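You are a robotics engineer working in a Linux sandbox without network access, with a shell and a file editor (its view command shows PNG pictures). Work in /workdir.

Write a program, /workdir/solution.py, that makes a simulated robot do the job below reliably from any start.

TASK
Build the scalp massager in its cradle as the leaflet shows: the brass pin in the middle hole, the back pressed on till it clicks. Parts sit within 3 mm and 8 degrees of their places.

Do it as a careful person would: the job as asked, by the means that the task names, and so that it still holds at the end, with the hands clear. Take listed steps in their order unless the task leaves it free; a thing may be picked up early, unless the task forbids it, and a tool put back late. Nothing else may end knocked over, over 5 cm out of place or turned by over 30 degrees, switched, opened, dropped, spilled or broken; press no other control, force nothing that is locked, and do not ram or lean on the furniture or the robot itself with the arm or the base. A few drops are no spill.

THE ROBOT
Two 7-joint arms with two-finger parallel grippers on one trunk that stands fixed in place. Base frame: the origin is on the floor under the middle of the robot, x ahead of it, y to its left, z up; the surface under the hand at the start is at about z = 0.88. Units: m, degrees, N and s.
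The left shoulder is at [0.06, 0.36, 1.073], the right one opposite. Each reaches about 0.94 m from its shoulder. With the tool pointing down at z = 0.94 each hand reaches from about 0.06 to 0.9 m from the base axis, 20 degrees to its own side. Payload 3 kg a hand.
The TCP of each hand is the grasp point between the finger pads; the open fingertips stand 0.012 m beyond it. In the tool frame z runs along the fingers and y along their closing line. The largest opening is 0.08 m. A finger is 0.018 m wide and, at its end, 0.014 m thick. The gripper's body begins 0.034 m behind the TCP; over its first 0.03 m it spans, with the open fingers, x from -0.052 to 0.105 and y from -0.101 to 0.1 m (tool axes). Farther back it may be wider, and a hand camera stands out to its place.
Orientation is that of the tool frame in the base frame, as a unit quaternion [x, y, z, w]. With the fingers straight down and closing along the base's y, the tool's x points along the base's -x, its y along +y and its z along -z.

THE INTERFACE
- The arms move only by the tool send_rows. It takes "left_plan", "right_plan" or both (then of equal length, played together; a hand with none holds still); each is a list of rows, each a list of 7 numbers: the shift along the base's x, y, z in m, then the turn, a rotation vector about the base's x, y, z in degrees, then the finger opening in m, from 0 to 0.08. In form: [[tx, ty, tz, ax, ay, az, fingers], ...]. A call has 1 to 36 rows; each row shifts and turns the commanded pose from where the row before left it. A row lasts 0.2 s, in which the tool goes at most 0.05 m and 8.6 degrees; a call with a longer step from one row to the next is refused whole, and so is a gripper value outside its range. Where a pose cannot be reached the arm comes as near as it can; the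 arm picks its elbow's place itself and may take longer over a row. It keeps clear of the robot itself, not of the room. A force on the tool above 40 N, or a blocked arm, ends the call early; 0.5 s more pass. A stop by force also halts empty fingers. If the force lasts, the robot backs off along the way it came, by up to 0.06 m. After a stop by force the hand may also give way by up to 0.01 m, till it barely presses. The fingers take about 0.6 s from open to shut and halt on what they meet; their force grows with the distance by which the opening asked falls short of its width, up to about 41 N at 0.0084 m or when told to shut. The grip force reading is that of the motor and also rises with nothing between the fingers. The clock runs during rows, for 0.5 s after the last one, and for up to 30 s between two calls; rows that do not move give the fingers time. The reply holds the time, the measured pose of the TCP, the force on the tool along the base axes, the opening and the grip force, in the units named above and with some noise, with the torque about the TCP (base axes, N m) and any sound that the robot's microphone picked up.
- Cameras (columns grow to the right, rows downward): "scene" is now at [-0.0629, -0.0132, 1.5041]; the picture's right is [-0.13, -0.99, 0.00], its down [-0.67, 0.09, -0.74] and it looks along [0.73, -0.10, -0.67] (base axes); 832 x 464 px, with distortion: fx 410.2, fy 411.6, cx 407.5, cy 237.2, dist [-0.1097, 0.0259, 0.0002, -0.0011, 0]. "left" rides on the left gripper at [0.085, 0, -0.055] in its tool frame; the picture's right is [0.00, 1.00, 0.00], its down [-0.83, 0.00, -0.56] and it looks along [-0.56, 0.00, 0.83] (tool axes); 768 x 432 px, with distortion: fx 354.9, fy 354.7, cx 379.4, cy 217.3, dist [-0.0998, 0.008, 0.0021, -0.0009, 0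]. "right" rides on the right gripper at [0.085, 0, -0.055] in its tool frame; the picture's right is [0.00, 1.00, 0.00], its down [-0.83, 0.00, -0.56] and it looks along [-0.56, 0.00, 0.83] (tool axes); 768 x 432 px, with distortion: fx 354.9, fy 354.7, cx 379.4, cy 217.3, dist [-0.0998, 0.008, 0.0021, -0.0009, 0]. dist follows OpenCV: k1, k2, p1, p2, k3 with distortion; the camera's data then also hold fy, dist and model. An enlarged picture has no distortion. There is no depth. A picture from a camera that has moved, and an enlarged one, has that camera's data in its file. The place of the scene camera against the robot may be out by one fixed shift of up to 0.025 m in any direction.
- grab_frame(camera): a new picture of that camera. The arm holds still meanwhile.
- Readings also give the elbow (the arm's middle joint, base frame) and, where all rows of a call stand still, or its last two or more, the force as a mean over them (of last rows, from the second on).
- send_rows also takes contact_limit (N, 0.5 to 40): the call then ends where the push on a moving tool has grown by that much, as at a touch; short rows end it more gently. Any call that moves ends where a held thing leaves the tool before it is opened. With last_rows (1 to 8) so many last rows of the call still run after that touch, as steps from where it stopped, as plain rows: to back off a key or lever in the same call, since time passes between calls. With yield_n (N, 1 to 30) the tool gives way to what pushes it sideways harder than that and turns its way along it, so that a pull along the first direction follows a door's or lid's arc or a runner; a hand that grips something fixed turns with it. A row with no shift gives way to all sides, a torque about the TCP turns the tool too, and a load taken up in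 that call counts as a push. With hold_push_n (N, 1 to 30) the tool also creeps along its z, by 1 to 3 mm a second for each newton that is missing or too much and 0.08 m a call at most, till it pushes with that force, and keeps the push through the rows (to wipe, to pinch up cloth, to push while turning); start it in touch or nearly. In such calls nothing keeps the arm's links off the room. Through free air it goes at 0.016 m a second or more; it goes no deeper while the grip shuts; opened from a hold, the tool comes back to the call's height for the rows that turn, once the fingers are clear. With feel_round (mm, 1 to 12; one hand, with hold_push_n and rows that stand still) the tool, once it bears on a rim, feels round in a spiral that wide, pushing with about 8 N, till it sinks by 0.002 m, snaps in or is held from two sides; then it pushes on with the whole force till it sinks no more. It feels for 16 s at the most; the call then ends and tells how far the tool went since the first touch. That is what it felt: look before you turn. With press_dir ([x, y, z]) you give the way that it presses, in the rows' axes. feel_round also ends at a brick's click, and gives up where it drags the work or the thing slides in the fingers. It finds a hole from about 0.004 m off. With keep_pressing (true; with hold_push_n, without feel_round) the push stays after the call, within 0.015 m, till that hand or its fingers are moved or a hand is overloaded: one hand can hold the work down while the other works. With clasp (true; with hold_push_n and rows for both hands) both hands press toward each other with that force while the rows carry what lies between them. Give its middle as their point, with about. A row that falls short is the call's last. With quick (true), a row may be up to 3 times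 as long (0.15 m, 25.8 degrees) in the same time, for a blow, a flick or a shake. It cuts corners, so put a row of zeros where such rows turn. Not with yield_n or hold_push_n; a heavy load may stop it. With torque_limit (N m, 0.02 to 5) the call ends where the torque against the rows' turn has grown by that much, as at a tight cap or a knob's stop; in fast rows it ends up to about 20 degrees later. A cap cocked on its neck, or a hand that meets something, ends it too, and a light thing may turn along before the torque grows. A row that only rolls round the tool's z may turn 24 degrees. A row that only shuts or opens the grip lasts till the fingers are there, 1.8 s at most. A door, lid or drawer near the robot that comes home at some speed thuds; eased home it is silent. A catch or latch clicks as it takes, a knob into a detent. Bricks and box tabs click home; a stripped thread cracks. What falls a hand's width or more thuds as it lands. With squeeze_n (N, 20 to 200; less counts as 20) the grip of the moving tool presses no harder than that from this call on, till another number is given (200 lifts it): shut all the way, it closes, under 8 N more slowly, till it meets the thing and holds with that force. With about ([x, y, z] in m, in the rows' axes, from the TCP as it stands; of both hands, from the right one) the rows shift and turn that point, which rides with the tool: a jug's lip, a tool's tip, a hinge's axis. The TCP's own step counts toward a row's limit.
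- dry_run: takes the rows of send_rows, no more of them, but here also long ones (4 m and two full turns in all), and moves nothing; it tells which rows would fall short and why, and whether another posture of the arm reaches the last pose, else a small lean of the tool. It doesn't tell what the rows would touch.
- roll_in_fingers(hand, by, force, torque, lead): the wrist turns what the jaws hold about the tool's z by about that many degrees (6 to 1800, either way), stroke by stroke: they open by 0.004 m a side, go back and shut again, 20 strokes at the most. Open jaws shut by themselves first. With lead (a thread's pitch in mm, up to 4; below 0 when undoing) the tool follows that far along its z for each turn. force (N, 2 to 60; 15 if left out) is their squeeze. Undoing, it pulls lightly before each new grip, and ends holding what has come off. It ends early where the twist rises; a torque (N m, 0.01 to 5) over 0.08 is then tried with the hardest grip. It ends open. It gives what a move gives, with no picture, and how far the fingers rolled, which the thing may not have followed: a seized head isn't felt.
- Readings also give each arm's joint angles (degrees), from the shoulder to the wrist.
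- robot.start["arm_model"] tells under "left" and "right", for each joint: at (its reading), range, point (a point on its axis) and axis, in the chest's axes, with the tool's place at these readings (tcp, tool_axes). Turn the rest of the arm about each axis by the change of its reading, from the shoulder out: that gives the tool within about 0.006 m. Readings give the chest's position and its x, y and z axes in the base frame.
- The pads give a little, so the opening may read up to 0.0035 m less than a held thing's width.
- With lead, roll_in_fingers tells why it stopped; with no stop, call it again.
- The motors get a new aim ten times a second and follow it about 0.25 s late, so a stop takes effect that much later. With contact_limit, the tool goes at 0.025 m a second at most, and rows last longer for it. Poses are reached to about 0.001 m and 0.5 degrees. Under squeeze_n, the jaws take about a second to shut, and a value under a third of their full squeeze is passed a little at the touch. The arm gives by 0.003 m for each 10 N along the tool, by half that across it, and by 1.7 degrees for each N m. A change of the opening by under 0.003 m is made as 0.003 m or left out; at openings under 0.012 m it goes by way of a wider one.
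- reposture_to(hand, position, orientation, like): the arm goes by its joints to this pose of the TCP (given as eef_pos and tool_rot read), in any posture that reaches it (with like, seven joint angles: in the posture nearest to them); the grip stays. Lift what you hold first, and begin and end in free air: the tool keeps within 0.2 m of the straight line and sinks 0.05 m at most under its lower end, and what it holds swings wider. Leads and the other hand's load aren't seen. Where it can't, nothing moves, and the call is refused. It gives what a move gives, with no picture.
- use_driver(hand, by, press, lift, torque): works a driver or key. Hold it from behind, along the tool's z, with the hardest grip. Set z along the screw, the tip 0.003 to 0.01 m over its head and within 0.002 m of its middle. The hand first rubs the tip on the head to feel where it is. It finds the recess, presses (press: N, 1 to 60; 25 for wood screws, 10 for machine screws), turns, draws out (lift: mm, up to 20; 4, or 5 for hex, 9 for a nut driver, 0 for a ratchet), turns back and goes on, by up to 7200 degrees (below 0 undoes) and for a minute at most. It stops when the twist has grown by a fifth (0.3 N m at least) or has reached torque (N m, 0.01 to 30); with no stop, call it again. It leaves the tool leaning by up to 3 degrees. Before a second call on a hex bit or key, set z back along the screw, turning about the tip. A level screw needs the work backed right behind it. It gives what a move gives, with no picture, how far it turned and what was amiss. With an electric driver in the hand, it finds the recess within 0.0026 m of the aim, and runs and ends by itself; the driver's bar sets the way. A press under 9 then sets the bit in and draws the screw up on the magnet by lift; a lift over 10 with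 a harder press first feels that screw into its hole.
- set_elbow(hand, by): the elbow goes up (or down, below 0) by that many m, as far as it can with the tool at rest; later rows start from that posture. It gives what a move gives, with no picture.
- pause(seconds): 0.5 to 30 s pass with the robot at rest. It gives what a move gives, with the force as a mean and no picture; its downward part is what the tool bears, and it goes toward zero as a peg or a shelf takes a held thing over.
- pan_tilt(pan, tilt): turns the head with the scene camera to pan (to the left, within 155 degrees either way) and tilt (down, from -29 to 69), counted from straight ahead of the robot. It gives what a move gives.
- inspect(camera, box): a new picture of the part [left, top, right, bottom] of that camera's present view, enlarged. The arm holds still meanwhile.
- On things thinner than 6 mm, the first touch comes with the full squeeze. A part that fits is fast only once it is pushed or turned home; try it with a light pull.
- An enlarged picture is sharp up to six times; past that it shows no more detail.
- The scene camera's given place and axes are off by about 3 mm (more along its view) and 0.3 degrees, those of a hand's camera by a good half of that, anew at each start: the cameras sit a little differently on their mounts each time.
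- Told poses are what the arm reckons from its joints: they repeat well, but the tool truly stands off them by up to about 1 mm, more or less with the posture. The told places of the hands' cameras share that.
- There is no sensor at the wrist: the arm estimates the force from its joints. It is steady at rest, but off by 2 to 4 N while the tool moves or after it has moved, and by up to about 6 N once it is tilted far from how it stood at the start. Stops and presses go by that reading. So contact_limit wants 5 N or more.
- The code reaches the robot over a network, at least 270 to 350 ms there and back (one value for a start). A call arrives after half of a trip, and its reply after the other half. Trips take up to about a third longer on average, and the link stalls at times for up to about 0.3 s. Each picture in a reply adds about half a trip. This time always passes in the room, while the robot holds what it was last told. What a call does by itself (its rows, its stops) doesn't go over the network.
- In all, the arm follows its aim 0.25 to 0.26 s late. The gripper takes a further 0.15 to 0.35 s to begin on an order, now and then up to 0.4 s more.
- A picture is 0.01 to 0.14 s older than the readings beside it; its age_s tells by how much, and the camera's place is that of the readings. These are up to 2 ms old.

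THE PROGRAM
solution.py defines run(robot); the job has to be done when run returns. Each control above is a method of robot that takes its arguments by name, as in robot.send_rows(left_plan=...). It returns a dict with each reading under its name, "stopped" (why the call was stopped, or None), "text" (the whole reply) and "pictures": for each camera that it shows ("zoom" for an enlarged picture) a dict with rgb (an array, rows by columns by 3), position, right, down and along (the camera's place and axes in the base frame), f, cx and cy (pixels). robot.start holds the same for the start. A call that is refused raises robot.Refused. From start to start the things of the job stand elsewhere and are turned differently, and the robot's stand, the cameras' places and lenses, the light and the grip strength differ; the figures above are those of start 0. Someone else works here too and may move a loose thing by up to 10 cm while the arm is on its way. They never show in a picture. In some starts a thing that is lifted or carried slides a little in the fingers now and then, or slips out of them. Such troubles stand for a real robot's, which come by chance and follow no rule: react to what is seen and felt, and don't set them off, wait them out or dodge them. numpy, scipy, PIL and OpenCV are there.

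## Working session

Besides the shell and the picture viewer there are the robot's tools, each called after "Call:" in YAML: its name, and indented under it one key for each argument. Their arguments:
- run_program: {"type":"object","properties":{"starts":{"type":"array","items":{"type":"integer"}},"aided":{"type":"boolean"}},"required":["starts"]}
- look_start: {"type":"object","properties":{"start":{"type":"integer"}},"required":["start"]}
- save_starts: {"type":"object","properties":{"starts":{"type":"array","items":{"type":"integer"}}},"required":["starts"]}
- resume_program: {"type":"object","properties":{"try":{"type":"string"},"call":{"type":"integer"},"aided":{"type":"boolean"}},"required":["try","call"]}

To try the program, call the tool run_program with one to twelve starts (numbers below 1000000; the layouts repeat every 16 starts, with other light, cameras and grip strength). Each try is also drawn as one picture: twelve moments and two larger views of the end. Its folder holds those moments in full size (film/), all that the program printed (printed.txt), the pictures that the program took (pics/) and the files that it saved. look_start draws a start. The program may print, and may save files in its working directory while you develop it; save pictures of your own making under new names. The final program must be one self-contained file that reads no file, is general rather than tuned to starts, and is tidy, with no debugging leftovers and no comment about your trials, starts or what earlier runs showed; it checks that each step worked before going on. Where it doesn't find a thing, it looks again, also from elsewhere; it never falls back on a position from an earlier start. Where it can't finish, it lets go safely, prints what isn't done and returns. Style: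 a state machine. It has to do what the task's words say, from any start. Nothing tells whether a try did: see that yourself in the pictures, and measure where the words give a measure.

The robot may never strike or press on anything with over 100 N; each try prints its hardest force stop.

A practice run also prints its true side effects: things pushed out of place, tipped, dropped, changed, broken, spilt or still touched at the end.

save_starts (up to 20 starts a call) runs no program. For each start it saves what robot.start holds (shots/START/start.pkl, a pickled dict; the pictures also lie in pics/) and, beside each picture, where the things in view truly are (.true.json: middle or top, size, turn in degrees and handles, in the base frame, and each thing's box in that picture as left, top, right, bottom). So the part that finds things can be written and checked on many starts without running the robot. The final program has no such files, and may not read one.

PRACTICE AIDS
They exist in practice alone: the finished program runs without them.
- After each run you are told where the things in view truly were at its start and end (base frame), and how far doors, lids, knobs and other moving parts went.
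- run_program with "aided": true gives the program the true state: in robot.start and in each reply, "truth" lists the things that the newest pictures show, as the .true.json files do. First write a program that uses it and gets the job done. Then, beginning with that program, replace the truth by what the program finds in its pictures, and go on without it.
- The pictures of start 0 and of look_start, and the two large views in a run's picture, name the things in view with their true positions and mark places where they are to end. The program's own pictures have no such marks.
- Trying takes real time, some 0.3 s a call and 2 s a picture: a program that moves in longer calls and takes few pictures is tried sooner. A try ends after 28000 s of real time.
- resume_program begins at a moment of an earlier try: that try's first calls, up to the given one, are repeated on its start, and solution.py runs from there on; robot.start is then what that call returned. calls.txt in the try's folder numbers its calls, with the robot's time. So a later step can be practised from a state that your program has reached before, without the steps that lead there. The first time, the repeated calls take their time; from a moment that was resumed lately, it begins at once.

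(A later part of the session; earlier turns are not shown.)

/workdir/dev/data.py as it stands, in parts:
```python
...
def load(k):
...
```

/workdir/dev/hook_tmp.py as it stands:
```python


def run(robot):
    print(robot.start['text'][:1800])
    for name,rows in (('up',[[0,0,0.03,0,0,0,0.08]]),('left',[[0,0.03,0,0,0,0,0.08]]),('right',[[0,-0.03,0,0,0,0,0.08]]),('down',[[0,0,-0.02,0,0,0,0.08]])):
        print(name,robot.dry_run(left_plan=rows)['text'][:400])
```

```bash
cd /workdir/dev && cat > t21.py <<'E'
import pickle, numpy as np
o,op=pickle.load(open('old.pkl','rb')); n,npn=pickle.load(open('new.pkl','rb'))
for k in o:
    a,b=o[k],n.get(k)
    if isinstance(a,str) or isinstance(b,str):
        print(k,a if isinstance(a,str) else 'ok',b if isinstance(b,str) else 'ok'); continue
    na=sorted(p[0] for p in a[0]); nb=sorted(p[0] for p in b[0])
    worst=0
    for p in a[0]:
        d=min([np.linalg.norm(p[1]-q[1])+np.linalg.norm(p[2]-q[2]) for q in b[0] if q[0]==p[0]] or [9])
        worst=max(worst,d)
    print(k[0][-12:],k[1],na==nb,'worst %.1f mm'%(worst*1e3),'head %.2f'%(1e3*np.linalg.norm(a[2]-b[2])),'t %.1f %.1f'%(a[3],b[3]))
for k in op:
    x,y=op[k],npn[k]
    xs=x.rsplit(' ',1)[0]; ys=y.rsplit(' ',1)[0]
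    if xs!=ys: print(k[8:],'\n   ',x,'\n   ',y)
print(len(op))
E
python3 t21.py
```

```text
017_start112 16 True worst 0.1 mm head 0.01 t 9.1 9.9
017_start112 162 True worst 0.1 mm head 0.01 t 9.3 9.8
017_start112 136 True worst 0.1 mm head 0.01 t 10.0 10.3
017_start113 16 True worst 0.4 mm head 0.02 t 14.1 13.1
017_start113 69 True worst 0.5 mm head 0.01 t 13.7 14.9
017_start113 295 True worst 0.0 mm head 0.02 t 8.9 8.8
017_start114 17 True worst 0.1 mm head 0.00 t 7.9 8.0
017_start114 163 True worst 0.1 mm head 0.00 t 7.8 7.9
017_start115 16 True worst 0.1 mm head 0.01 t 12.2 13.1
017_start116 15 True worst 0.0 mm head 0.01 t 9.9 10.5
017_start116 162 True worst 0.1 mm head 0.00 t 9.0 9.6
017_start117 16 True worst 0.1 mm head 0.00 t 8.2 8.1
017_start117 151 True worst 0.0 mm head 0.00 t 13.3 13.8
017_start117 271 True worst 0.0 mm head 0.01 t 7.8 9.0
017_start118 16 True worst 0.0 mm head 0.00 t 9.6 11.2
017_start118 69 True worst 0.0 mm head 0.00 t 9.9 10.3
017_start118 217 True worst 0.1 mm head 0.01 t 9.0 9.5
017_start119 16 True worst 0.1 mm head 0.01 t 9.8 10.4
017_start120 15 True worst 0.1 mm head 0.01 t 7.8 8.5
017_start120 152 True worst 0.1 mm head 0.01 t 14.2 15.5
017_start120 242 True worst 0.0 mm head 0.01 t 8.7 8.9
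017_start125 34 True worst 0.0 mm head 0.00 t 23.0 23.3
017_start125 187 True worst 0.1 mm head 0.01 t 14.7 15.8
017_start125 215 True worst 0.0 mm head 0.01 t 8.6 8.9
s/019_start0 14 True worst 0.0 mm head 0.00 t 8.9 8.7
s/019_start0 91 True worst 0.0 mm head 0.00 t 19.4 18.9
s/019_start0 131 True worst 0.0 mm head 0.00 t 17.5 18.0
/019_start12 13 True worst 0.1 mm head 0.01 t 7.4 7.7
/019_start12 101 True worst 0.4 mm head 0.01 t 16.7 16.4
/019_start12 142 True worst 0.0 mm head 0.01 t 15.0 16.0
017_start112/state212.pkl 
    crash 0s 
    take back [ 1 -0 82] set_in [150 -5 0] 52 8.0 [ 19 40 21 76 -15 62 -170] | top [ 1 -0 -7] foot [-4 -0 47] 0s
017_start113/state373.pkl 
    crash 0s 
    take back [ 0 0 82] set_in [145 -5 0] 52 8.0 [ 11 38 19 77 -12 61 -184] | top [ 1 0 -7] foot [-4 0 47] 0s
017_start114/state239.pkl 
    crash 0s 
    take back [-0 0 82] set_in [-29 5 -0] 52 8.0 [18 37 9 78 -6 60 -2] | top [-1 -0 -7] foot [ 4 -0 47] 0s
017_start116/state238.pkl 
    crash 0s 
    take back [-0 1 82] set_in [-35 0 -0] 52 8.0 [20 31 8 87 -4 63 -6] | top [-0 0 -7] foot [-0 0 47] 0s
017_start117/state332.pkl 
    crash 0s 
    take back [-0 0 82] set_in [62 5 -0] 52 8.0 [ 15 37 13 77 -5 62 -35] | top [-1 -0 -7] foot [ 4 -0 47] 0s
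017_start118/state292.pkl 
    crash 0s 
    take back [ 1 -0 82] set_in [135 -0 0] 52 8.0 [ 5 33 27 86 -16 64 -189] | top [ 0 -0 -7] foot [ 0 -0 47] 0s
017_start120/state319.pkl 
    crash 0s 
    take back [ 1 -0 82] set_in [134 -0 0] 52 8.0 [ 14 38 23 78 -15 67 -188] | top [ 0 -0 -7] foot [ 0 -0 47] 0s
017_start125/state292.pkl 
    crash 0s 
    take back [ 0 0 82] set_in [139 -5 0] 52 8.0 [ 21 39 17 75 -11 62 -182] | top [ 1 -0 -7] foot [-4 -0 47] 0s
123
```

```bash
cd /workdir/dev && cat src/60_job.py
```

```text
# ---------------------------------------------------------------------------------- the job

STEPS = (BRASS, WOOD, DISC, BACK)
COUNTS = {BRASS: 1, WOOD: 6, DISC: 1, BACK: 1}

# The camera's place over the board in m, then the tool's heading and tilt; mirrored for the right arm.
SURVEY_VIEWS = [((-0.20, 0.03, 0.27), 0, 0), ((0.00, 0.24, 0.27), -90, -10), ((0.07, 0.08, 0.29), 180, -34),
                ((-0.02, -0.11, 0.29), 170, -34), ((-0.11, 0.08, 0.29), 180, -34)]
MORE_VIEWS = [((-0.22, 0.20, 0.27), -150, -34), ((0.10, 0.22, 0.24), -120, -20), ((-0.21, -0.10, 0.28), -30, -25),
              ((0.00, 0.00, 0.22), -45, -30), ((-0.08, 0.14, 0.20), -45, -25)]


class Job:
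    """The state machine. Each state is a method that returns the next state, or None at the end."""
    MOST_SETBACKS = 20
    MOST_SHIFTS = 20
    TIP_ANGLES = (106, 112, 120, 120)

    def __init__(self, robot):
        self.robot = robot
        readings = dict(robot.start)
        self.arms = {side: Arm(robot, side, readings) for side in ("left", "right")}
        self.arm = self.arms["left"]
        self.board = self.bench = None
        self.part = self.move = self.held = self.after_pick = None
        self.passed = set()
        self.clicked = False
        self.failed_grasps = []
        self.wanted = []
        self.setbacks = self.shifts = self.vain_looks = self.vain_grasps = self.tips = 0
        self.in_doubt = False
        self.trouble_spot = None

    def run(self):
        state = self.find_board
        while state is not None:
            try:
                LOG('>', state.__name__)
                state = state()
            except (Setback, ValueError, IndexError, self.robot.Refused) as trouble:
                print(f"Setback: {trouble}")
                self.setbacks += 1
                self.in_doubt = True
                if state in (self.finish, self.give_up):
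                    return
                state = self.recover if self.setbacks <= self.MOST_SETBACKS else self.give_up

    # ------------------------------------------------------------------ helpers

    @property
    def planner(self):
        return Planner(self.arm, self.bench)

    def travel(self, arm, goal, held=None):
        planner = Planner(arm, self.bench)
        arm.raise_elbow()
        found = planner.route(arm.joints, arm.aim, planner.within_reach(goal), held)
        if found is not None:
            arm.go(found[0])
        return found is not None

    def park(self, arm):
        """Takes an arm back far enough for the other one to work; it turns outward only once it is well back."""
        rest = Pose(arm.kinematics.shoulder + PARKED[0], attitude(0))
        x, y, z = arm.aim.p
        if x > rest.p[0] + 0.1 and y / rest.p[1] > 0.6:
            self.travel(arm, Pose(np.array([rest.p[0] + 0.09, 0.95 * y, z]), arm.aim.R))
        if not alike(arm.aim, rest, 0.01, 10) and not self.travel(arm, rest):
            self.unwind(arm, rest)
        arm.set_fingers(0.08)

    def unwind(self, arm, goal=None):
        """Brings an arm into a plain posture at a goal, or else high over the board's near edge."""
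        arm.go(line(arm.aim, Planner(arm, self.bench).within_reach(raised(arm.aim, max(1.1 - arm.aim.p[2], 0.0)))))
        arm.reposture(goal or Pose(self.board.place(-0.12, 0.25 * arm.kinematics.shoulder[1], 0.25), attitude(0)))

    def take_views(self):
        """Pictures of the board from several sides; in doubt more of them, and some of where the trouble was."""
        arm, views = self.arm, []
        mirror = np.sign(arm.kinematics.shoulder[1])
        cameras = [Pose(self.board.place(x, mirror * y, z), attitude(self.board.heading + mirror * heading, tilt))
                   for (x, y, z), heading, tilt in SURVEY_VIEWS + (MORE_VIEWS if self.in_doubt else [])]
        if self.trouble_spot is not None:
            turns = attitude(mirror * np.array([20, -50, -120, -190]), -14)
            cameras += [Pose(self.trouble_spot - 0.25 * R @ CAMERA_LOOK, R) for R in turns]
        for eye, R in cameras:
            if self.travel(arm, Pose(eye - R @ CAMERA_PLACE, R)):
                if arm.opening < 0.08:
                    arm.set_fingers(0.08)
                views.append(arm.picture())
        if len(views) < 3:
            self.unwind(arm)
            raise Setback("the hand could not get to the places to look from")
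        return views

    def switch_to(self, arm):
        self.park(self.arm)
        self.arm = arm
        return self.survey

    @property
    def other_arm(self):
        return next(arm for arm in self.arms.values() if arm is not self.arm)

    def step(self):
        """The shape whose turn it is. A step that was checked and is now covered by a later part stays done."""
        bench = self.bench
        on_head = [part for part in bench.parts if part not in bench.loose() or part in bench.strays()]
        covers = max((STEPS.index(part.shape) for part in on_head if part.shape not in PINS), default=0)
        for index, shape in enumerate(STEPS[:-1]):
            if bench.free_seats(shape) and not (index < covers and shape in self.passed):
                self.passed -= set(STEPS[index:])
                return shape
            self.passed.add(shape)
        return BACK

    def can_tip_out(self):
        """Whether something lies astray in the head that would fall out of it."""
        strays = self.bench.strays()
        return self.tips < len(self.TIP_ANGLES) and any(part.shape in PINS or part.axis[2] < 0 for part in strays)

    def grip(self, part, goal, opening):
        """Goes down to a part and shuts the fingers on it. Gives the pose at which it holds it."""
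        arm = self.arm
        left = arm.lower(goal, 25 * MM)
        LOG('down', round(left / MM, 1), 'lag', np.round((arm.pose.p - goal.p) / MM, 1), np.round(arm.force, 1))
        if left > 2.0 * MM:
            raise Setback(f"the fingers met something above the {part.shape.name}")
        before = arm.pose
        held = part.into(before) if part.shape is HEAD else as_gripped(part, before)
        arm.set_fingers(0.0, squeeze_n=200 if part.shape in (HEAD, BACK) else 30)
        LOG('width', arm.width, np.round((arm.pose.p - before.p) / MM, 1))
        if not arm.holds(held) or not alike(arm.pose, before, 2.8 * MM, 3.0):
            arm.set_fingers(opening)
            raise Setback(f"the fingers did not close on the {part.shape.name}")
        self.held = held
        return arm.pose

    def lift_held(self, start, opening):
        """Lifts the held part clear. What sticks, or turns out to be something else, is put back."""
        arm, held = self.arm, self.held
        if arm.lift(raised(start, HOVER)) > 0 or not arm.holds(held):
            if not arm.is_empty:
                arm.creep(start, 2 * MM, limit=6.0)
                self.let_go(opening)
            raise Setback(f"the {held.shape.name} did not come up")

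    def look_at_held(self):
        """The held part in the tool's frame, as the hand's camera sees it."""
        arm, held = self.arm, self.held
        if arm.is_empty:
            raise Setback(f"the {held.shape.name} is no longer in the fingers")
        frame = held.out_of(arm.pose).skin(10 * MM)
        view = arm.picture(np.vstack([frame + 14 * MM * way for way in np.vstack([np.eye(3), -np.eye(3)])]))
        view.into_tool()
        others = [body.into(view.tool) for body in self.bench.bodies(self.bench.head if held.shape is HEAD else None)]
        seen = fit(held, [view], others, (2.5, 2, 1.5, 1, 0.8), leeway(np.array([1.0, 0.7, 1.0]) * MM, (1.5, 4, 1.5)))
        score = support(seen, [view], others)
        LOG('held', round(score, 2), np.round((seen.foot - held.foot) / MM, 1), np.round((seen.top - held.top) / MM, 1))
        if score > 0.7:
            return seen
        results = [(score, seen)]
        grip = np.array([0.0, 0.0, 5 * MM])
        for slide, degrees in itertools.product((0, -5 * MM, 5 * MM), (0, -12, 12, -25, 25, -40, 40)):
            turn = spin([0.0, np.radians(degrees), 0.0])
            guess = Body(held.shape, grip + turn @ (held.foot - grip) + slide * held.axis, turn @ held.axis)
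            spread = leeway(np.array([4.0, 0.7, 4.0]) * MM, (2, 10, 2))
            guess = fit(guess, [view], others, (5, 4, 3, 2), spread, by_colour=True)
            guess = fit(guess, [view], others, (2, 1.5, 1, 0.8), spread)
            results.append((support(guess, [view], others) - 0.05, guess))
        score, seen = max(results, key=lambda result: result[0])
        LOG('held again', round(score, 2), np.round((seen.foot - held.foot) / MM, 1), np.round((seen.top - held.top) / MM, 1))
        return seen if score > 0.4 else None

    def look_at_head(self):
        """Looks into the head, finds it and its holes anew and checks the parts that should sit in it."""
        arm, bench = self.arm, self.bench
        now = attitude_angles(arm.aim.R)[0]
        for heading in (now, now - 60, now + 60, now + 180):
            R = attitude(heading, -14)
            eye = bench.head.at(HEAD_FLOOR + (0.04 if self.part.shape is BACK else 0.0)) - 0.17 * R @ CAMERA_LOOK
            if self.travel(arm, Pose(eye - R @ CAMERA_PLACE, R), self.held):
                break
        else:
            raise Setback("the hand could not get above the head")
        if self.held is None:
            arm.set_fingers(0.08)
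        view = arm.picture()
        inside = [part for part in bench.parts if part not in bench.loose()]
        carried = [] if self.held is None else [self.held.out_of(arm.pose)]
        register(view, bench.board.landmarks, [bench.head, *bench.parts, *carried], (3, 2, 1.5, 1.5),
                 leeway(1.5 * MM, 0.02))
        cover = next((part for part in inside if part.shape is BACK), bench.head)
        seen = fit(cover, [view], bench.bodies(without=cover) + carried, (3, 2, 1.5, 1.2),
                   leeway(np.array([2.0, 2.0, 0.1]) * MM, 0.2))
        bench.head = bench.head.moved(seen.middle - cover.middle)
        if all(part.shape in PINS for part in inside + carried):
            bench.heading = hole_heading(bench.head, [view], bench.heading + np.arange(-12, 12.1, 0.5))
        LOG('head', np.round(bench.board.local(bench.head.foot) / MM, 1), bench.heading)
        for part in inside:
            seat = min(bench.seats(part.shape), key=lambda seat: np.linalg.norm(seat.foot - part.foot))
            others = bench.bodies(without=part) + carried
            seen = fit(seat, [view], others, (2, 1.5, 1.2), leeway(0.7 * MM, 1.0))
            score = support(seen, [view], others)
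            LOG(' ', part.shape.name, round(score, 2), np.round((seen.top - seat.top) / MM, 1))
            if score != HIDDEN and (score < 0.33 or not bench.sits(seen, seat)):
                raise Setback(f"a {part.shape.name} does not show in its place")
            bench.parts[bench.parts.index(part)] = seat

    # ------------------------------------------------------------------ states

    def find_board(self):
        """Looks for the board with the scene camera; if need be, with both hands away and the camera turned."""
        middle = np.array([0.65, 0.0, COUNTER_HEIGHT + BOARD_THICKNESS])
        self.park(self.other_arm)
        for pan, tilt in ((None, None), (0, 45), (25, 45), (-25, 45), (0, 62), (0, 28)):
            if pan is not None:
                self.park(self.arm)
                self.robot.pan_tilt(pan=pan, tilt=tilt)
            view = View(self.robot.grab_frame(camera="scene")["pictures"]["scene"])
            score, board = spot_board(view, middle, 0.45, 4 * MM, range(-45, 46, 3))
            LOG('spot', round(float(score), 2), np.round(board.middle / MM), board.heading)
            if score > 0.36:
                self.board = board
                return self.survey
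        print("The parts board is not in sight.")
        return self.give_up

    def survey(self):
        """Looks at the board from several sides and finds every part afresh."""
        arm, board = self.arm, self.board
        views = self.take_views()
        if self.bench is None:
            score, board = max((spot_board(view, board.middle, 0.05, 2 * MM, board.heading + np.arange(-5, 6))
                                for view in views[2:]), key=lambda result: result[0])
            if score < 0.36:
                raise Setback("the hand's camera does not show the board")
        sideways = 10 * MM if self.bench is None else 1.5 * MM
        self.board = board = calibrate(arm, views, board, leeway((sideways, sideways, 0.7 * MM), (1e-3, 1e-3, 3)))
        arm.board_colour = np.median([board_colour(view, board) for view in views], 0)
        head = fit(Body(HEAD, board.middle + HEAD_LIFT * UP), views, board.landmarks, (3, 2, 1.5, 1.5),
                   leeway(np.array([2.0, 2.0, 0.3]) * MM, 0.5))
        bench = Bench(board, None, head, hole_heading(head, views, np.arange(-5, 65, 0.5)), [])
        search = Search(views, board, head)
        bench.parts += search.find(BACK, 1) or search.find(BACK, int(DISC in self.passed), bench.seats(BACK))
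        bench.parts += search.find(DISC, 1, bench.seats(DISC))
        for shape in PINS:
            standing = [Body(shape, stand.foot) for stand in board.stands]
            in_holes = [Body(shape, seat.top - shape.length * seat.axis, seat.axis)
                        for seat in bench.seats(BRASS) + bench.seats(WOOD)]
            bench.parts += search.find(shape, COUNTS[shape], in_holes + standing)
        bench.clutter = Clutter(views, board, bench.parts)
        self.bench = bench
        LOG('board', np.round(board.middle / MM, 1), 'camera', np.round(arm.camera_error[0] / MM, 1), len(bench.parts))
        LOG('head support', round(support(head, views, bench.bodies(without=head)), 2), np.round(board.local(head.foot) / MM, 1), np.round(head.axis, 3))
        if not self.clicked and HIDDEN < support(head, views, bench.bodies(without=head)) < 0.4:
            self.bench = None
            raise Setback("the head does not show in its cradle")
        return self.choose

    def choose(self):
        """Decides which parts are wanted next: those astray in the head, else those whose turn it is."""
        bench, shape = self.bench, self.step()
        if shape is BACK and self.clicked:
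            return self.finish
        wanted = bench.strays() or bench.loose(shape) or [part for part in bench.parts if part.shape is shape is BACK]
        self.wanted = sorted(wanted, key=lambda part: (-round(part.axis[2]),
                                                       np.linalg.norm(part.middle - bench.head.foot)))
        if not wanted:
            print(f"No {shape.name} is in sight; looking again.")
            return self.look_again
        self.arm.raise_elbow()
        return self.tip_out if self.vain_grasps >= 2 and self.can_tip_out() else self.plan_grasp

    def look_again(self):
        """Looks from more places, then with the other hand."""
        self.vain_looks += 1
        self.in_doubt = True
        if self.vain_looks > 3:
            return self.give_up
        return self.survey if self.vain_looks == 1 else self.switch_to(self.other_arm)

    def plan_grasp(self):
        """Finds a grasp: to set a part in at once, else to lay it elsewhere, else to make room for it."""
        bench, wanted, shape = self.bench, self.wanted, self.step()
        due = [part for part in wanted if part.shape is shape and len(bench.strays()) < 2]
        near = [part for part in bench.loose() if part not in wanted
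                and min(np.linalg.norm(part.middle - each.middle) for each in wanted) < 0.07]
        roomy = [(1.8, due, handle_grasps), (1.8, wanted, sure_grasps), (0.7, due, handle_grasps)]
        tight = [(0.7, wanted, carrying_grasps), (1.5, near, carrying_grasps), (-0.7, wanted, carrying_grasps)]
        for least, parts, grasps in roomy if self.can_tip_out() else roomy + tight:
            setting = grasps is handle_grasps
            if not setting and self.shifts >= self.MOST_SHIFTS:
                continue
            for part, arm in itertools.product(parts, (self.arm, self.other_arm)):
                if arm is not self.arm and part.shape in PINS and least > 1:
                    continue
                planner = Planner(arm, bench)
                then = planner.setting if setting else planner.laying
                move = planner.grasp(arm.joints, arm.aim, part, grasps(part), then, least * MM, self.failed_grasps)
                if move is not None:
                    if arm is not self.arm:
                        return self.switch_to(arm)
                    self.part, self.move, self.after_pick = part, move, self.set_in if setting else self.lay_down
                    LOG('take', part.shape.name, np.round(bench.board.local(part.middle) / MM), self.after_pick.__name__,
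                        np.round(attitude_angles(move.pose.R)), round(move.opening / MM), round(move.clearance / MM, 1),
                        np.round(np.degrees(move.joints)))
                    return self.pick
        print(f"The {wanted[0].shape.name} lies where neither hand can take it.")
        return self.tip_out if self.can_tip_out() else self.look_again

    def tip_out(self):
        """Takes the head by its wall and tips it, low above the board, so that what lies astray in it falls out."""
        arm, head = self.arm, self.bench.head
        self.vain_grasps = 0
        found = self.planner.emptying(arm.joints, arm.aim, self.TIP_ANGLES[self.tips])
        if found is None:
            return self.look_again
        move, path = found
        LOG('take head', np.round(attitude_angles(move.pose.R)), round(move.clearance / MM, 1), np.round(self.board.local(move.pose.p) / MM),
            np.round(attitude_angles(path[-1].R)), np.round(self.board.local(path[-1].p) / MM))
        arm.opening = move.opening
        arm.go(move.path)
        self.move = move._replace(pose=self.grip(head, move.pose, move.opening))
        self.held = self.look_at_held() or self.held
        self.part = self.held.out_of(self.move.pose)
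        self.lift_held(move.pose, move.opening)
        self.tips += 1
        arm.go(path)
        arm.settle()
        arm.go(path[::-1])
        return self.put_head_back

    def put_head_back(self):
        """Sets the head into its cradle as it stood there."""
        arm, pose = self.arm, self.move.pose
        if not self.travel(arm, raised(pose, HOVER), self.held):
            self.unwind(arm)
            raise Setback("the hand could not get above the cradle")
        self.held = self.look_at_held() or self.held
        pose = aligned(pose, self.part.into(pose), self.held)
        arm.go(line(arm.aim, raised(pose, HOVER)))
        left = arm.lower(pose, 15 * MM)
        LOG('head back', round(left / MM, 1), np.round((pose.p - self.move.pose.p) / MM, 1), np.round(arm.force, 1))
        if left > 3 * MM:
            raise Setback("the head did not go into its cradle")
        self.let_go(self.move.opening)
        return self.survey

    def pick(self):
        """Checks from just above that the part is still there, takes it and lifts it."""
        arm, bench, part, move = self.arm, self.bench, self.part, self.move
        self.failed_grasps.append(move.pose)
        arm.opening = move.opening
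        arm.go(move.path)
        view = arm.picture()
        others = bench.bodies(without=part)
        seen = fit(part, [view], others, (2.5, 2, 1.5, 1.2), leeway(np.array([1.5, 1.5, 0.2]) * MM, 1.0))
        score = support(seen, [view], others)
        shift = (seen.middle - part.middle) * [1, 1, 0] * (score > 0.35)
        LOG('hover', round(score, 2), np.round(shift / MM, 1), 'lag', np.round((arm.pose.p - arm.aim.p) / MM, 1))
        self.vain_grasps += 1
        looked_closely = self.trouble_spot is not None and np.linalg.norm(part.middle - self.trouble_spot) < 0.06
        if HIDDEN < score <= 0.35 and not looked_closely or np.linalg.norm(shift) > 3.5 * MM:
            raise Setback(f"the {part.shape.name} is not where it was seen")
        goal = raised(Pose(move.pose.p + shift, move.pose.R), -0.6 * MM * (self.after_pick == self.lay_down))
        self.grip(part.moved(shift), goal, move.opening)
        bench.parts.remove(part)
        self.lift_held(goal, move.opening)
        self.failed_grasps.pop()
        self.in_doubt, self.trouble_spot = False, None
        self.vain_looks = self.vain_grasps = self.tips = 0
        return self.after_pick

    def hover_with_part(self, plan, must_see):
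        """Carries the held part to just above where a plan puts it. Gives the move, fitted to how it is held."""
        arm = self.arm
        for _ in range(4):
            arm.raise_elbow()
            move = plan(arm.joints, arm.aim, self.held)
            if move is None:
                return None
            arm.go(move.path)
            planned, seen = self.held, self.look_at_held()
            if seen is None:
                return None if must_see else move
            self.held = seen
            if seen.offset_from(planned) < 3 * MM:
                pose = aligned(move.pose, planned, seen)
                arm.go(line(arm.aim, raised(pose, HOVER)))
                return move._replace(pose=pose)
        return None

    def let_go(self, opening):
        arm = self.arm
        arm.set_fingers(opening)
        self.held = None
        arm.lift(raised(arm.aim, HOVER))

    def set_in(self):
        """Lowers the held part into its seat."""
        arm, bench, shape = self.arm, self.bench, self.held.shape
        for _ in range(3):
            move = self.hover_with_part(self.planner.setting, must_see=True)
            if move is None:
                break
            LOG('set', np.round(attitude_angles(move.pose.R)), round(move.clearance / MM, 1), np.round(np.degrees(arm.joints)),
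                'lag', np.round((arm.pose.p - arm.aim.p) / MM, 1))
            goal = move.pose if shape in PINS else raised(move.pose, -0.5 * MM)
            left = arm.lower(goal, (12 if shape in PINS else 17) * MM)
            if arm.is_empty:
                raise Setback(f"the {shape.name} is no longer in the fingers")
            placed = self.held.out_of(arm.pose)
            seat = min(bench.free_seats(shape), key=lambda seat: np.linalg.norm((seat.foot - placed.foot)[:2]))
            LOG('in', round(left / MM, 1), 'lag', np.round((arm.pose.p - goal.p) / MM, 1), np.round(arm.force, 1))
            PROBE(self, placed, seat)
            sunk = (bench.head.at(HEAD_FLOOR) - placed.foot)[2] > 2.5 * MM
            if left < (4.0 if shape is BACK else 2.5) * MM or shape in PINS and sunk:
                self.part, self.move = seat, move
                return self.press if shape is BACK else self.release
            print(f"The {shape.name} met something {left / MM:.0f} mm short of its goal; looking again.")
            arm.lift(raised(move.pose, HOVER))
            self.look_at_head()
        return self.lay_down

    def release(self):
        """Lets the part go and checks that it sits in its place."""
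        self.let_go(self.move.opening)
        self.bench.parts.append(self.part)
        self.look_at_head()
        last_pin = self.part.shape is WOOD and not self.bench.free_seats(WOOD)
        return self.survey if last_pin else self.choose

    def press(self):
        """Presses the back straight down, a little harder each time, till it clicks."""
        arm = self.arm
        arm.go([raised(arm.aim, 2 * MM)])
        arm.heard, unloaded = "", arm.force[2]
        for _ in range(20):
            stop = arm.send([raised(arm.aim, -k * 0.5 * MM) for k in (1, 2, 2, 2)], give=20 * MM)
            LOG('press', np.round(arm.force, 1), round(arm.pose.p[2] / MM, 1), arm.heard, stop)
            self.clicked = "snap" in arm.heard or "click" in arm.heard
            if self.clicked or stop or arm.force[2] - unloaded > 33:
                break
        arm.go([arm.pose])
        if not self.clicked:
            self.let_go(self.move.opening)
            raise Setback("the back did not click")
        return self.release

    def lay_down(self):
        """Lays the held part on a roomy bit of the board, to take it afresh from there."""
        self.shifts += 1
        move = self.hover_with_part(self.planner.laying, must_see=False)
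        if move is None:
            self.unwind(self.arm)
            raise Setback(f"there was no way to lay the {self.held.shape.name} down")
        self.arm.lower(move.pose, 8 * MM)
        LOG('laid', round(np.linalg.norm(self.arm.pose.p - move.pose.p) / MM, 1), np.round(self.bench.board.local(move.pose.p) / MM), np.round(attitude_angles(move.pose.R)))
        self.let_go(move.opening)
        return self.survey

    def recover(self):
        """Gets the hand out of whatever it is in, and goes on from what is there."""
        arm = self.arm
        arm.settle()
        if arm.is_empty:
            self.held = None
        if self.bench is None:
            return self.find_board
        self.trouble_spot = np.append(arm.aim.p[:2], self.board.height)
        if arm.aim.p[2] < self.board.height + 0.1:
            arm.lift(self.planner.within_reach(raised(arm.aim, HOVER), 3 * MM))
        if self.held is None:
            return self.survey
        return self.put_head_back if self.held.shape is HEAD else self.lay_down

    def finish(self):
        print("The massager is built and its back has clicked home.")
        self.park(self.arm)
        return None

    def give_up(self):
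        """Says what is left to do, sets down what the hand holds and takes the hand away."""
        print("Not done: " + ", ".join(shape.name for shape in STEPS if shape not in self.passed) + ".")
        if self.held is not None:
            self.arm.creep(raised(self.arm.aim, self.board.counter - self.arm.aim.p[2]), 2 * MM, limit=6.0)
            self.let_go(self.arm.width + 8 * MM)
        self.park(self.arm)
        return None


def PROBE(job, placed, seat):
    pass


def run(robot):
    Job(robot).run()
```

```bash
cd /workdir/dev && cat hook_resume.py; cat mk.sh; (cat hook_resume.py; echo "START=13") > hook_tmp.py; ./mk.sh hook_tmp.py; ls ../runs | tail -20; sed -n 40,55p ../runs/026_start333/calls.txt | cut -c1-160; cat ../runs/026_start333/printed.txt | head -30
```

```text
_init=Job.__init__
def _resumed(self,robot):
    import pickle
    if 'arm_model' not in robot.start or 'left' not in robot.start.get('pictures',{}) or 'right' not in robot.start['pictures']:
        for k in ('left','right'):
            robot.start.setdefault('pictures',{})
            robot.start['pictures'][k]=robot.grab_frame(camera=k)['pictures'][k]
    if 'arm_model' not in robot.start:
        robot.start['arm_model']=pickle.load(open('/workdir/shots/%d/start.pkl'%START,'rb'))['arm_model']
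    _init(self,robot); self.passed={BRASS,WOOD}
Job.__init__=_resumed
#!/bin/bash
cd /workdir && cat dev/src/*.py dev/probe.py ${1:+dev/$1} > solution.py && python3 -c "import solution" && python3 -m pyflakes solution.py 2>/dev/null | head
021_start5
022_start0
023_start14
024_start320
024_start321
024_start322
024_start323
024_start324
024_start325
025_start326
025_start327
025_start328
025_start329
025_start330
026_start331
026_start332
026_start333
026_start334
026_start335
027_start333
40 128.1 s send_rows
41 128.6 s grab_frame
42 131.1 s send_rows
43 136.0 s send_rows
44 137.6 s send_rows
45 140.8 s send_rows
46 146.5 s send_rows
47 147.7 s send_rows
48 151.4 s send_rows
49 153.3 s pause
50 157.0 s send_rows
51 163.3 s send_rows
52 165.2 s send_rows
53 165.5 s grab_frame
54 170.4 s send_rows
55 170.8 s grab_frame
Setback: the brass pin did not come up
No brass pin is in sight; looking again.
Setback: the fingers did not close on the brass pin
Setback: the left arm was stopped on its way (it fell short of its goal)
Setback: the left arm was stopped on its way (it fell short of its goal)
Setback: the left arm was stopped on its way (it fell short of its goal)
Setback: the left arm was stopped on its way (it fell short of its goal)
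Setback: the left arm was stopped on its way (it fell short of its goal)
Setback: the left arm was stopped on its way (it fell short of its goal)
Setback: the left arm was stopped on its way (it fell short of its goal)
Setback: the left arm was stopped on its way (it fell short of its goal)
Setback: the left arm was stopped on its way (it fell short of its goal)
Setback: the left arm was stopped on its way (it fell short of its goal)
Setback: the left arm was stopped on its way (it fell short of its goal)
Setback: the left arm was stopped on its way (it fell short of its goal)
Setback: the left arm was stopped on its way (it fell short of its goal)
Setback: the left arm was stopped on its way (it fell short of its goal)
Setback: the left arm was stopped on its way (it fell short of its goal)
Setback: the left arm was stopped on its way (it fell short of its goal)
Setback: the left arm was stopped on its way (it fell short of its goal)
Setback: the left arm was stopped on its way (it fell short of its goal)
Setback: the left arm was stopped on its way (it fell short of its goal)
Not done: brass pin, wooden pin, pressure disc, back.
Setback: the left arm was stopped on its way (it fell short of its goal)
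```

Call:
resume_program:
  try: "026_start333"
  call: 49

```text
start 333: the program ran to its end; ended at 319 s after 108 calls; force stops 0; side effects: none; picture: runs/028_start333/film.png
truly, at the start (base frame, m): brass pin middle [0.647, 0.038, 0.898], turned 71.0 degrees; wooden pin middle [0.595, 0.11, 0.914], turned -90.0 degrees; wooden pin middle [0.597, 0.035, 0.897], turned 106.0 degrees; wooden pin middle [0.655, 0.11, 0.914], turned -90.0 degrees; wooden pin middle [0.715, 0.11, 0.914], turned -90.0 degrees; wooden pin middle [0.715, 0.055, 0.914], turned -90.0 degrees; wooden pin middle [0.775, 0.11, 0.914], turned -90.0 degrees; pressure disc middle [0.602, -0.071, 0.901], turned -16.0 degrees; massager back middle [0.738, -0.172, 0.919], turned -156.0 degrees; jar lid middle [0.755, 0.438, 1.252], turned -90.0 degrees; plastic jar middle [0.755, 0.438, 1.188], turned -90.0 degrees; massager head middle [0.685, -0.055, 0.939], turned -90.0 degrees; saucepan middle [0.653, -0.371, 0.922], turned -175.0 degrees; massager parts board middle [0.685, -0.055, 0.906], turned -90.0 degrees; kitchen scale middle [0.59, 0.265, 0.889], turned -88.0 degrees; kitchen scale tare button middle [0.506, 0.207, 0.899], slid to -0.0 (shut 0.0, open 0.002)
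truly, at the end (base frame, m): brass pin middle [0.443, -0.222, 0.886], turned -83.0 degrees; wooden pin middle [0.597, 0.035, 0.897], turned 106.0 degrees; pressure disc middle [0.602, -0.071, 0.901], turned -16.0 degrees; massager back middle [0.738, -0.172, 0.919], turned -156.0 degrees; massager head middle [0.685, -0.055, 0.939], turned -90.0 degrees; massager parts board middle [0.685, -0.055, 0.906], turned -90.0 degrees; saucepan middle [0.653, -0.371, 0.922], turned -175.0 degrees; kitchen scale tare button middle [0.506, 0.207, 0.899], slid to -0.0 (shut 0.0, open 0.002); massager leaflet middle [0.979, -0.066, 1.013], turned -89.0 degrees; kitchen scale middle [0.59, 0.265, 0.889], turned -88.0 degrees; steel bowl middle [0.625, -0.615, 0.906], turned -90.0 degrees
truly, parts that move: kitchen scale tare button slides from 0 (shut) to 2 (open) mm: -0 at the start, -0 to -0 on the way, -0 at the end; top drawer unit drawer slides from 0 (shut) to 475 (open) mm: 0 at the start, 0 to 0 on the way, 0 at the end
Setback: the left arm was stopped on its way (it fell short of its goal)
Setback: the left arm was stopped on its way (it fell short of its goal)
Setback: the left arm was stopped on its way (it fell short of its goal)
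Setback: the left arm was stopped on its way (it fell short of its goal)
Setback: the left arm was stopped on its way (it fell short of its goal)
Setback: the left arm was stopped on its way (it fell short of its goal)
Setback: the left arm was stopped on its way (it fell short of its goal)
Setback: the left arm was stopped on its way (it fell short of its goal)
Setback: the left arm was stopped on its way (it fell short of its goal)
Setback: the left arm was stopped on its way (it fell short of its goal)
Setback: the left arm was stopped on its way (it fell short of its goal)
Setback: the left arm was stopped on its way (it fell short of its goal)
Setback: the left arm was stopped on its way (it fell short of its goal)
Setback: the left arm was stopped on its way (it fell short of its goal)
Setback: the left arm was stopped on its way (it fell short of its goal)
Setback: the left arm was stopped on its way (it fell short of its goal)
Setback: the left arm was stopped on its way (it fell short of its goal)
Setback: the left arm was stopped on its way (it fell short of its goal)
Setback: the left arm was stopped on its way (it fell short of its goal)
Setback: the left arm was stopped on its way (it fell short of its goal)
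Setback: the left arm was stopped on its way (it fell short of its goal)
Not done: pressure disc, back.
Setback: the left arm was stopped on its way (it fell short of its goal)
```

```bash
cd /workdir/runs/028_start333; ls; head -60 log.txt | cut -c1-200; sed -n 45,75p calls.txt; head -30 detail.txt | cut -c1-400
```

```text
calls.txt
detail.txt
film
film.png
log.txt
pics
printed.txt
solution.py
0 2 > find_board
155.4 4 spot 0.34 [ 984. -182.  892.] -12
160.3 6 PRINT Setback: the left arm was stopped on its way (it fell short of its goal)
160.3 6 > recover
162.2 7 > find_board
163.3 9 spot 0.34 [ 992. -182.  892.] -9
168.0 11 PRINT Setback: the left arm was stopped on its way (it fell short of its goal)
168.0 11 > recover
169.9 12 > find_board
170.9 14 spot 0.34 [ 992. -182.  892.] -9
175.7 16 PRINT Setback: the left arm was stopped on its way (it fell short of its goal)
175.7 16 > recover
177.6 17 > find_board
178.7 19 spot 0.34 [ 992. -182.  892.] -9
183.4 21 PRINT Setback: the left arm was stopped on its way (it fell short of its goal)
183.4 21 > recover
185.3 22 > find_board
186.4 24 spot 0.34 [ 992. -182.  892.] -9
191.1 26 PRINT Setback: the left arm was stopped on its way (it fell short of its goal)
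191.1 26 > recover
192.9 27 > find_board
194.0 29 spot 0.34 [ 992. -182.  892.] -9
198.8 31 PRINT Setback: the left arm was stopped on its way (it fell short of its goal)
198.8 31 > recover
200.7 32 > find_board
201.8 34 spot 0.34 [ 984. -182.  892.] -12
206.6 36 PRINT Setback: the left arm was stopped on its way (it fell short of its goal)
206.6 36 > recover
208.4 37 > find_board
209.6 39 spot 0.34 [ 992. -182.  892.] -9
214.4 41 PRINT Setback: the left arm was stopped on its way (it fell short of its goal)
214.4 41 > recover
216.2 42 > find_board
217.2 44 spot 0.34 [ 992. -182.  892.] -9
222.1 46 PRINT Setback: the left arm was stopped on its way (it fell short of its goal)
222.1 46 > recover
223.9 47 > find_board
225.0 49 spot 0.34 [ 992. -182.  892.] -9
229.8 51 PRINT Setback: the left arm was stopped on its way (it fell short of its goal)
229.8 51 > recover
231.8 52 > find_board
232.8 54 spot 0.34 [ 992. -182.  892.] -9
237.7 56 PRINT Setback: the left arm was stopped on its way (it fell short of its goal)
237.7 56 > recover
239.5 57 > find_board
240.6 59 spot 0.34 [ 984. -182.  892.] -12
245.3 61 PRINT Setback: the left arm was stopped on its way (it fell short of its goal)
245.3 61 > recover
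247.2 62 > find_board
248.3 64 spot 0.34 [ 984. -182.  892.] -12
253.2 66 PRINT Setback: the left arm was stopped on its way (it fell short of its goal)
253.2 66 > recover
255.0 67 > find_board
256.1 69 spot 0.34 [ 992. -182.  892.] -9
260.9 71 PRINT Setback: the left arm was stopped on its way (it fell short of its goal)
260.9 71 > recover
262.8 72 > find_board
263.8 74 spot 0.34 [ 992. -182.  892.] -9
268.6 76 PRINT Setback: the left arm was stopped on its way (it fell short of its goal)
268.6 76 > recover
45 140.8 s send_rows
46 146.5 s send_rows
47 147.7 s send_rows
48 151.4 s send_rows
49 153.3 s pause
50 153.7 s grab_frame
51 154.2 s grab_frame
52 155.4 s send_rows
53 155.9 s grab_frame
54 158.5 s send_rows
55 160.3 s send_rows
56 162.2 s pause
57 163.3 s send_rows
58 163.7 s grab_frame
59 166.2 s send_rows
60 168.0 s send_rows
61 169.9 s pause
62 170.9 s send_rows
63 171.2 s grab_frame
64 173.8 s send_rows
65 175.7 s send_rows
66 177.6 s pause
67 178.7 s send_rows
68 179.0 s grab_frame
69 181.6 s send_rows
70 183.4 s send_rows
71 185.3 s pause
72 186.4 s send_rows
73 186.7 s grab_frame
74 189.2 s send_rows
75 191.1 s send_rows
0 1   CALL grab_frame 0 {'camera': 'left'} taken
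0 2   CALL grab_frame 0 {'camera': 'right'} taken
0 2 > find_board
155.4 3   CALL send_rows 1 {} t: 155.4 | right_eef_pos: [0.3601, -0.3595, 1.2021] | right_tool_rot: [0.0, 1.0, 0.0, 0.0] | right_ft_force: [-0.1, 0.6, -1.5] | right_mean force: [-0.13, 0.65, -1.47] | right_wrist_torque: [-0.01, -0.1, 0.03] | right_grip_width: 0.08 | right_finger_force: 0.1 | right_joint angles: [7.7, -47.5, -5.1, 140.4, -3.8, 87.0, 4.4] | right_elbow: [-0.115, -0.391, 1.3471] | ri
155.4 4   CALL grab_frame 0 {'camera': 'scene'} taken
155.4 4 spot 0.34 [ 984. -182.  892.] -12
158.5 5   CALL send_rows 9 {} t: 158.5 | left_eef_pos: [0.5597, -0.1744, 1.0513] | left_tool_rot: [0.83, 0.35, 0.402, -0.168] | left_ft_force: [0.3, -0.5, 0.7] | left_wrist_torque: [0.18, -0.23, 0.02] | left_grip_width: 0.025 | left_finger_force: 0.0 | left_joint angles: [67.3, 45.3, -13.4, 62.9, -40.6, 87.3, -70.2] | left_elbow: [0.186, 0.1079, 1.2381] | left hand out of reach, approached as far 
160.3 6   CALL send_rows 5 {} t: 160.3 | left_eef_pos: [0.5611, -0.1739, 0.9534] | left_tool_rot: [0.829, 0.35, 0.402, -0.169] | left_ft_force: [0.3, 0.5, 0.9] | left_wrist_torque: [0.23, -0.35, 0.08] | left_grip_width: 0.025 | left_finger_force: 0.0 | left_joint angles: [66.4, 50.5, -12.5, 67.2, -41.1, 80.4, -63.4] | left_elbow: [0.1951, 0.0971, 1.212] | left joints allow a turn about the tool's 
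160.3 6 PRINT Setback: the left arm was stopped on its way (it fell short of its goal)
160.3 6 > recover
162.2 7   CALL pause 0 {'seconds': 1.0} t: 162.2 | left_eef_pos: [0.5609, -0.1739, 0.9538] | left_tool_rot: [0.829, 0.349, 0.402, -0.168] | left_ft_force: [0.1, 0.5, 1.0] | left_mean force: [0.12, 0.5, 1.02] | left_wrist_torque: [0.23, -0.36, 0.05] | left_grip_width: 0.025 | left_finger_force: 0.0 | left_joint angles: [66.4, 50.4, -12.5, 67.2, -41.1, 80.4, -63.4] | left_elbow: [0.1951, 0.0971, 1.2
162.2 7 > find_board
163.3 8   CALL send_rows 1 {} t: 163.3 | right_eef_pos: [0.3601, -0.3595, 1.2021] | right_tool_rot: [0.0, 1.0, 0.0, 0.0] | right_ft_force: [-0.9, 0.1, -1.2] | right_mean force: [-0.93, 0.13, -1.22] | right_wrist_torque: [0.07, -0.13, 0.01] | right_grip_width: 0.08 | right_finger_force: 0.0 | right_joint angles: [7.7, -47.5, -5.1, 140.4, -3.8, 87.0, 4.4] | right_elbow: [-0.115, -0.391, 1.3471] | ri
163.3 9   CALL grab_frame 0 {'camera': 'scene'} taken
163.3 9 spot 0.34 [ 992. -182.  892.] -9
166.2 10   CALL send_rows 9 {} t: 166.2 | left_eef_pos: [0.5606, -0.1743, 1.053] | left_tool_rot: [0.83, 0.35, 0.401, -0.169] | left_ft_force: [-0.7, -0.5, -0.2] | left_wrist_torque: [0.3, -0.3, 0.07] | left_grip_width: 0.025 | left_finger_force: 0.1 | left_joint angles: [66.7, 45.2, -12.5, 62.7, -41.3, 87.6, -70.1] | left_elbow: [0.1882, 0.1091, 1.2389] | left hand out of reach, approached as far
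168.0 11   CALL send_rows 5 {} t: 168.0 | left_eef_pos: [0.5604, -0.1743, 0.9535] | left_tool_rot: [0.829, 0.35, 0.402, -0.169] | left_ft_force: [-0.6, -0.9, 1.8] | left_wrist_torque: [0.25, -0.13, 0.01] | left_grip_width: 0.025 | left_finger_force: 0.0 | left_joint angles: [67.5, 50.7, -14.2, 67.2, -39.8, 80.0, -63.9] | left_elbow: [0.192, 0.095, 1.2111] | left joints allow a turn about the tool'
168.0 11 PRINT Setback: the left arm was stopped on its way (it fell short of its goal)
168.0 11 > recover
169.9 12   CALL pause 0 {'seconds': 1.0} t: 169.9 | left_eef_pos: [0.5605, -0.1742, 0.9535] | left_tool_rot: [0.829, 0.349, 0.402, -0.168] | left_ft_force: [-0.6, -0.8, 1.4] | left_mean force: [-0.62, -0.86, 1.42] | left_wrist_torque: [0.26, -0.16, 0.02] | left_grip_width: 0.025 | left_finger_force: 0.0 | left_joint angles: [67.4, 50.7, -14.2, 67.2, -39.8, 80.0, -63.9] | left_elbow: [0.192, 0.095,
169.9 12 > find_board
170.9 13   CALL send_rows 1 {} t: 170.9 | right_eef_pos: [0.3601, -0.3595, 1.2021] | right_tool_rot: [0.0, 1.0, 0.0, 0.0] | right_ft_force: [-0.1, -0.5, -1.8] | right_mean force: [-0.19, -0.53, -1.77] | right_wrist_torque: [0.1, 0.0, 0.02] | right_grip_width: 0.08 | right_finger_force: 0.0 | right_joint angles: [7.7, -47.5, -5.1, 140.4, -3.8, 87.0, 4.4] | right_elbow: [-0.115, -0.391, 1.3471] | ri
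170.9 14   CALL grab_frame 0 {'camera': 'scene'} taken
170.9 14 spot 0.34 [ 992. -182.  892.] -9
173.8 15   CALL send_rows 9 {} t: 173.8 | left_eef_pos: [0.5602, -0.1735, 1.0525] | left_tool_rot: [0.83, 0.35, 0.401, -0.169] | left_ft_force: [0.4, -0.4, -0.4] | left_wrist_torque: [0.21, -0.25, 0.03] | left_grip_width: 0.025 | left_finger_force: 0.1 | left_joint angles: [67.7, 45.1, -14.2, 63.1, -40.2, 87.1, -70.4] | left_elbow: [0.1851, 0.108, 1.239] | left hand out of reach, approached as far
175.7 16   CALL send_rows 5 {} t: 175.7 | left_eef_pos: [0.5605, -0.1742, 0.953] | left_tool_rot: [0.827, 0.351, 0.406, -0.168] | left_ft_force: [-0.5, -0.5, -0.6] | left_wrist_torque: [0.27, -0.33, 0.09] | left_grip_width: 0.025 | left_finger_force: 0.1 | left_joint angles: [67.0, 50.6, -13.3, 67.3, -40.8, 80.3, -63.1] | left_elbow: [0.193, 0.0959, 1.2121] | left joints allow a turn about the too
175.7 16 PRINT Setback: the left arm was stopped on its way (it fell short of its goal)
175.7 16 > recover
177.6 17   CALL pause 0 {'seconds': 1.0} t: 177.6 | left_eef_pos: [0.5603, -0.1745, 0.9534] | left_tool_rot: [0.828, 0.35, 0.405, -0.167] | left_ft_force: [0.0, -0.6, -0.5] | left_mean force: [-0.03, -0.58, -0.55] | left_wrist_torque: [0.27, -0.3, 0.07] | left_grip_width: 0.025 | left_finger_force: 0.1 | left_joint angles: [67.0, 50.5, -13.3, 67.4, -40.8, 80.2, -63.1] | left_elbow: [0.193, 0.0959,
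177.6 17 > find_board
```

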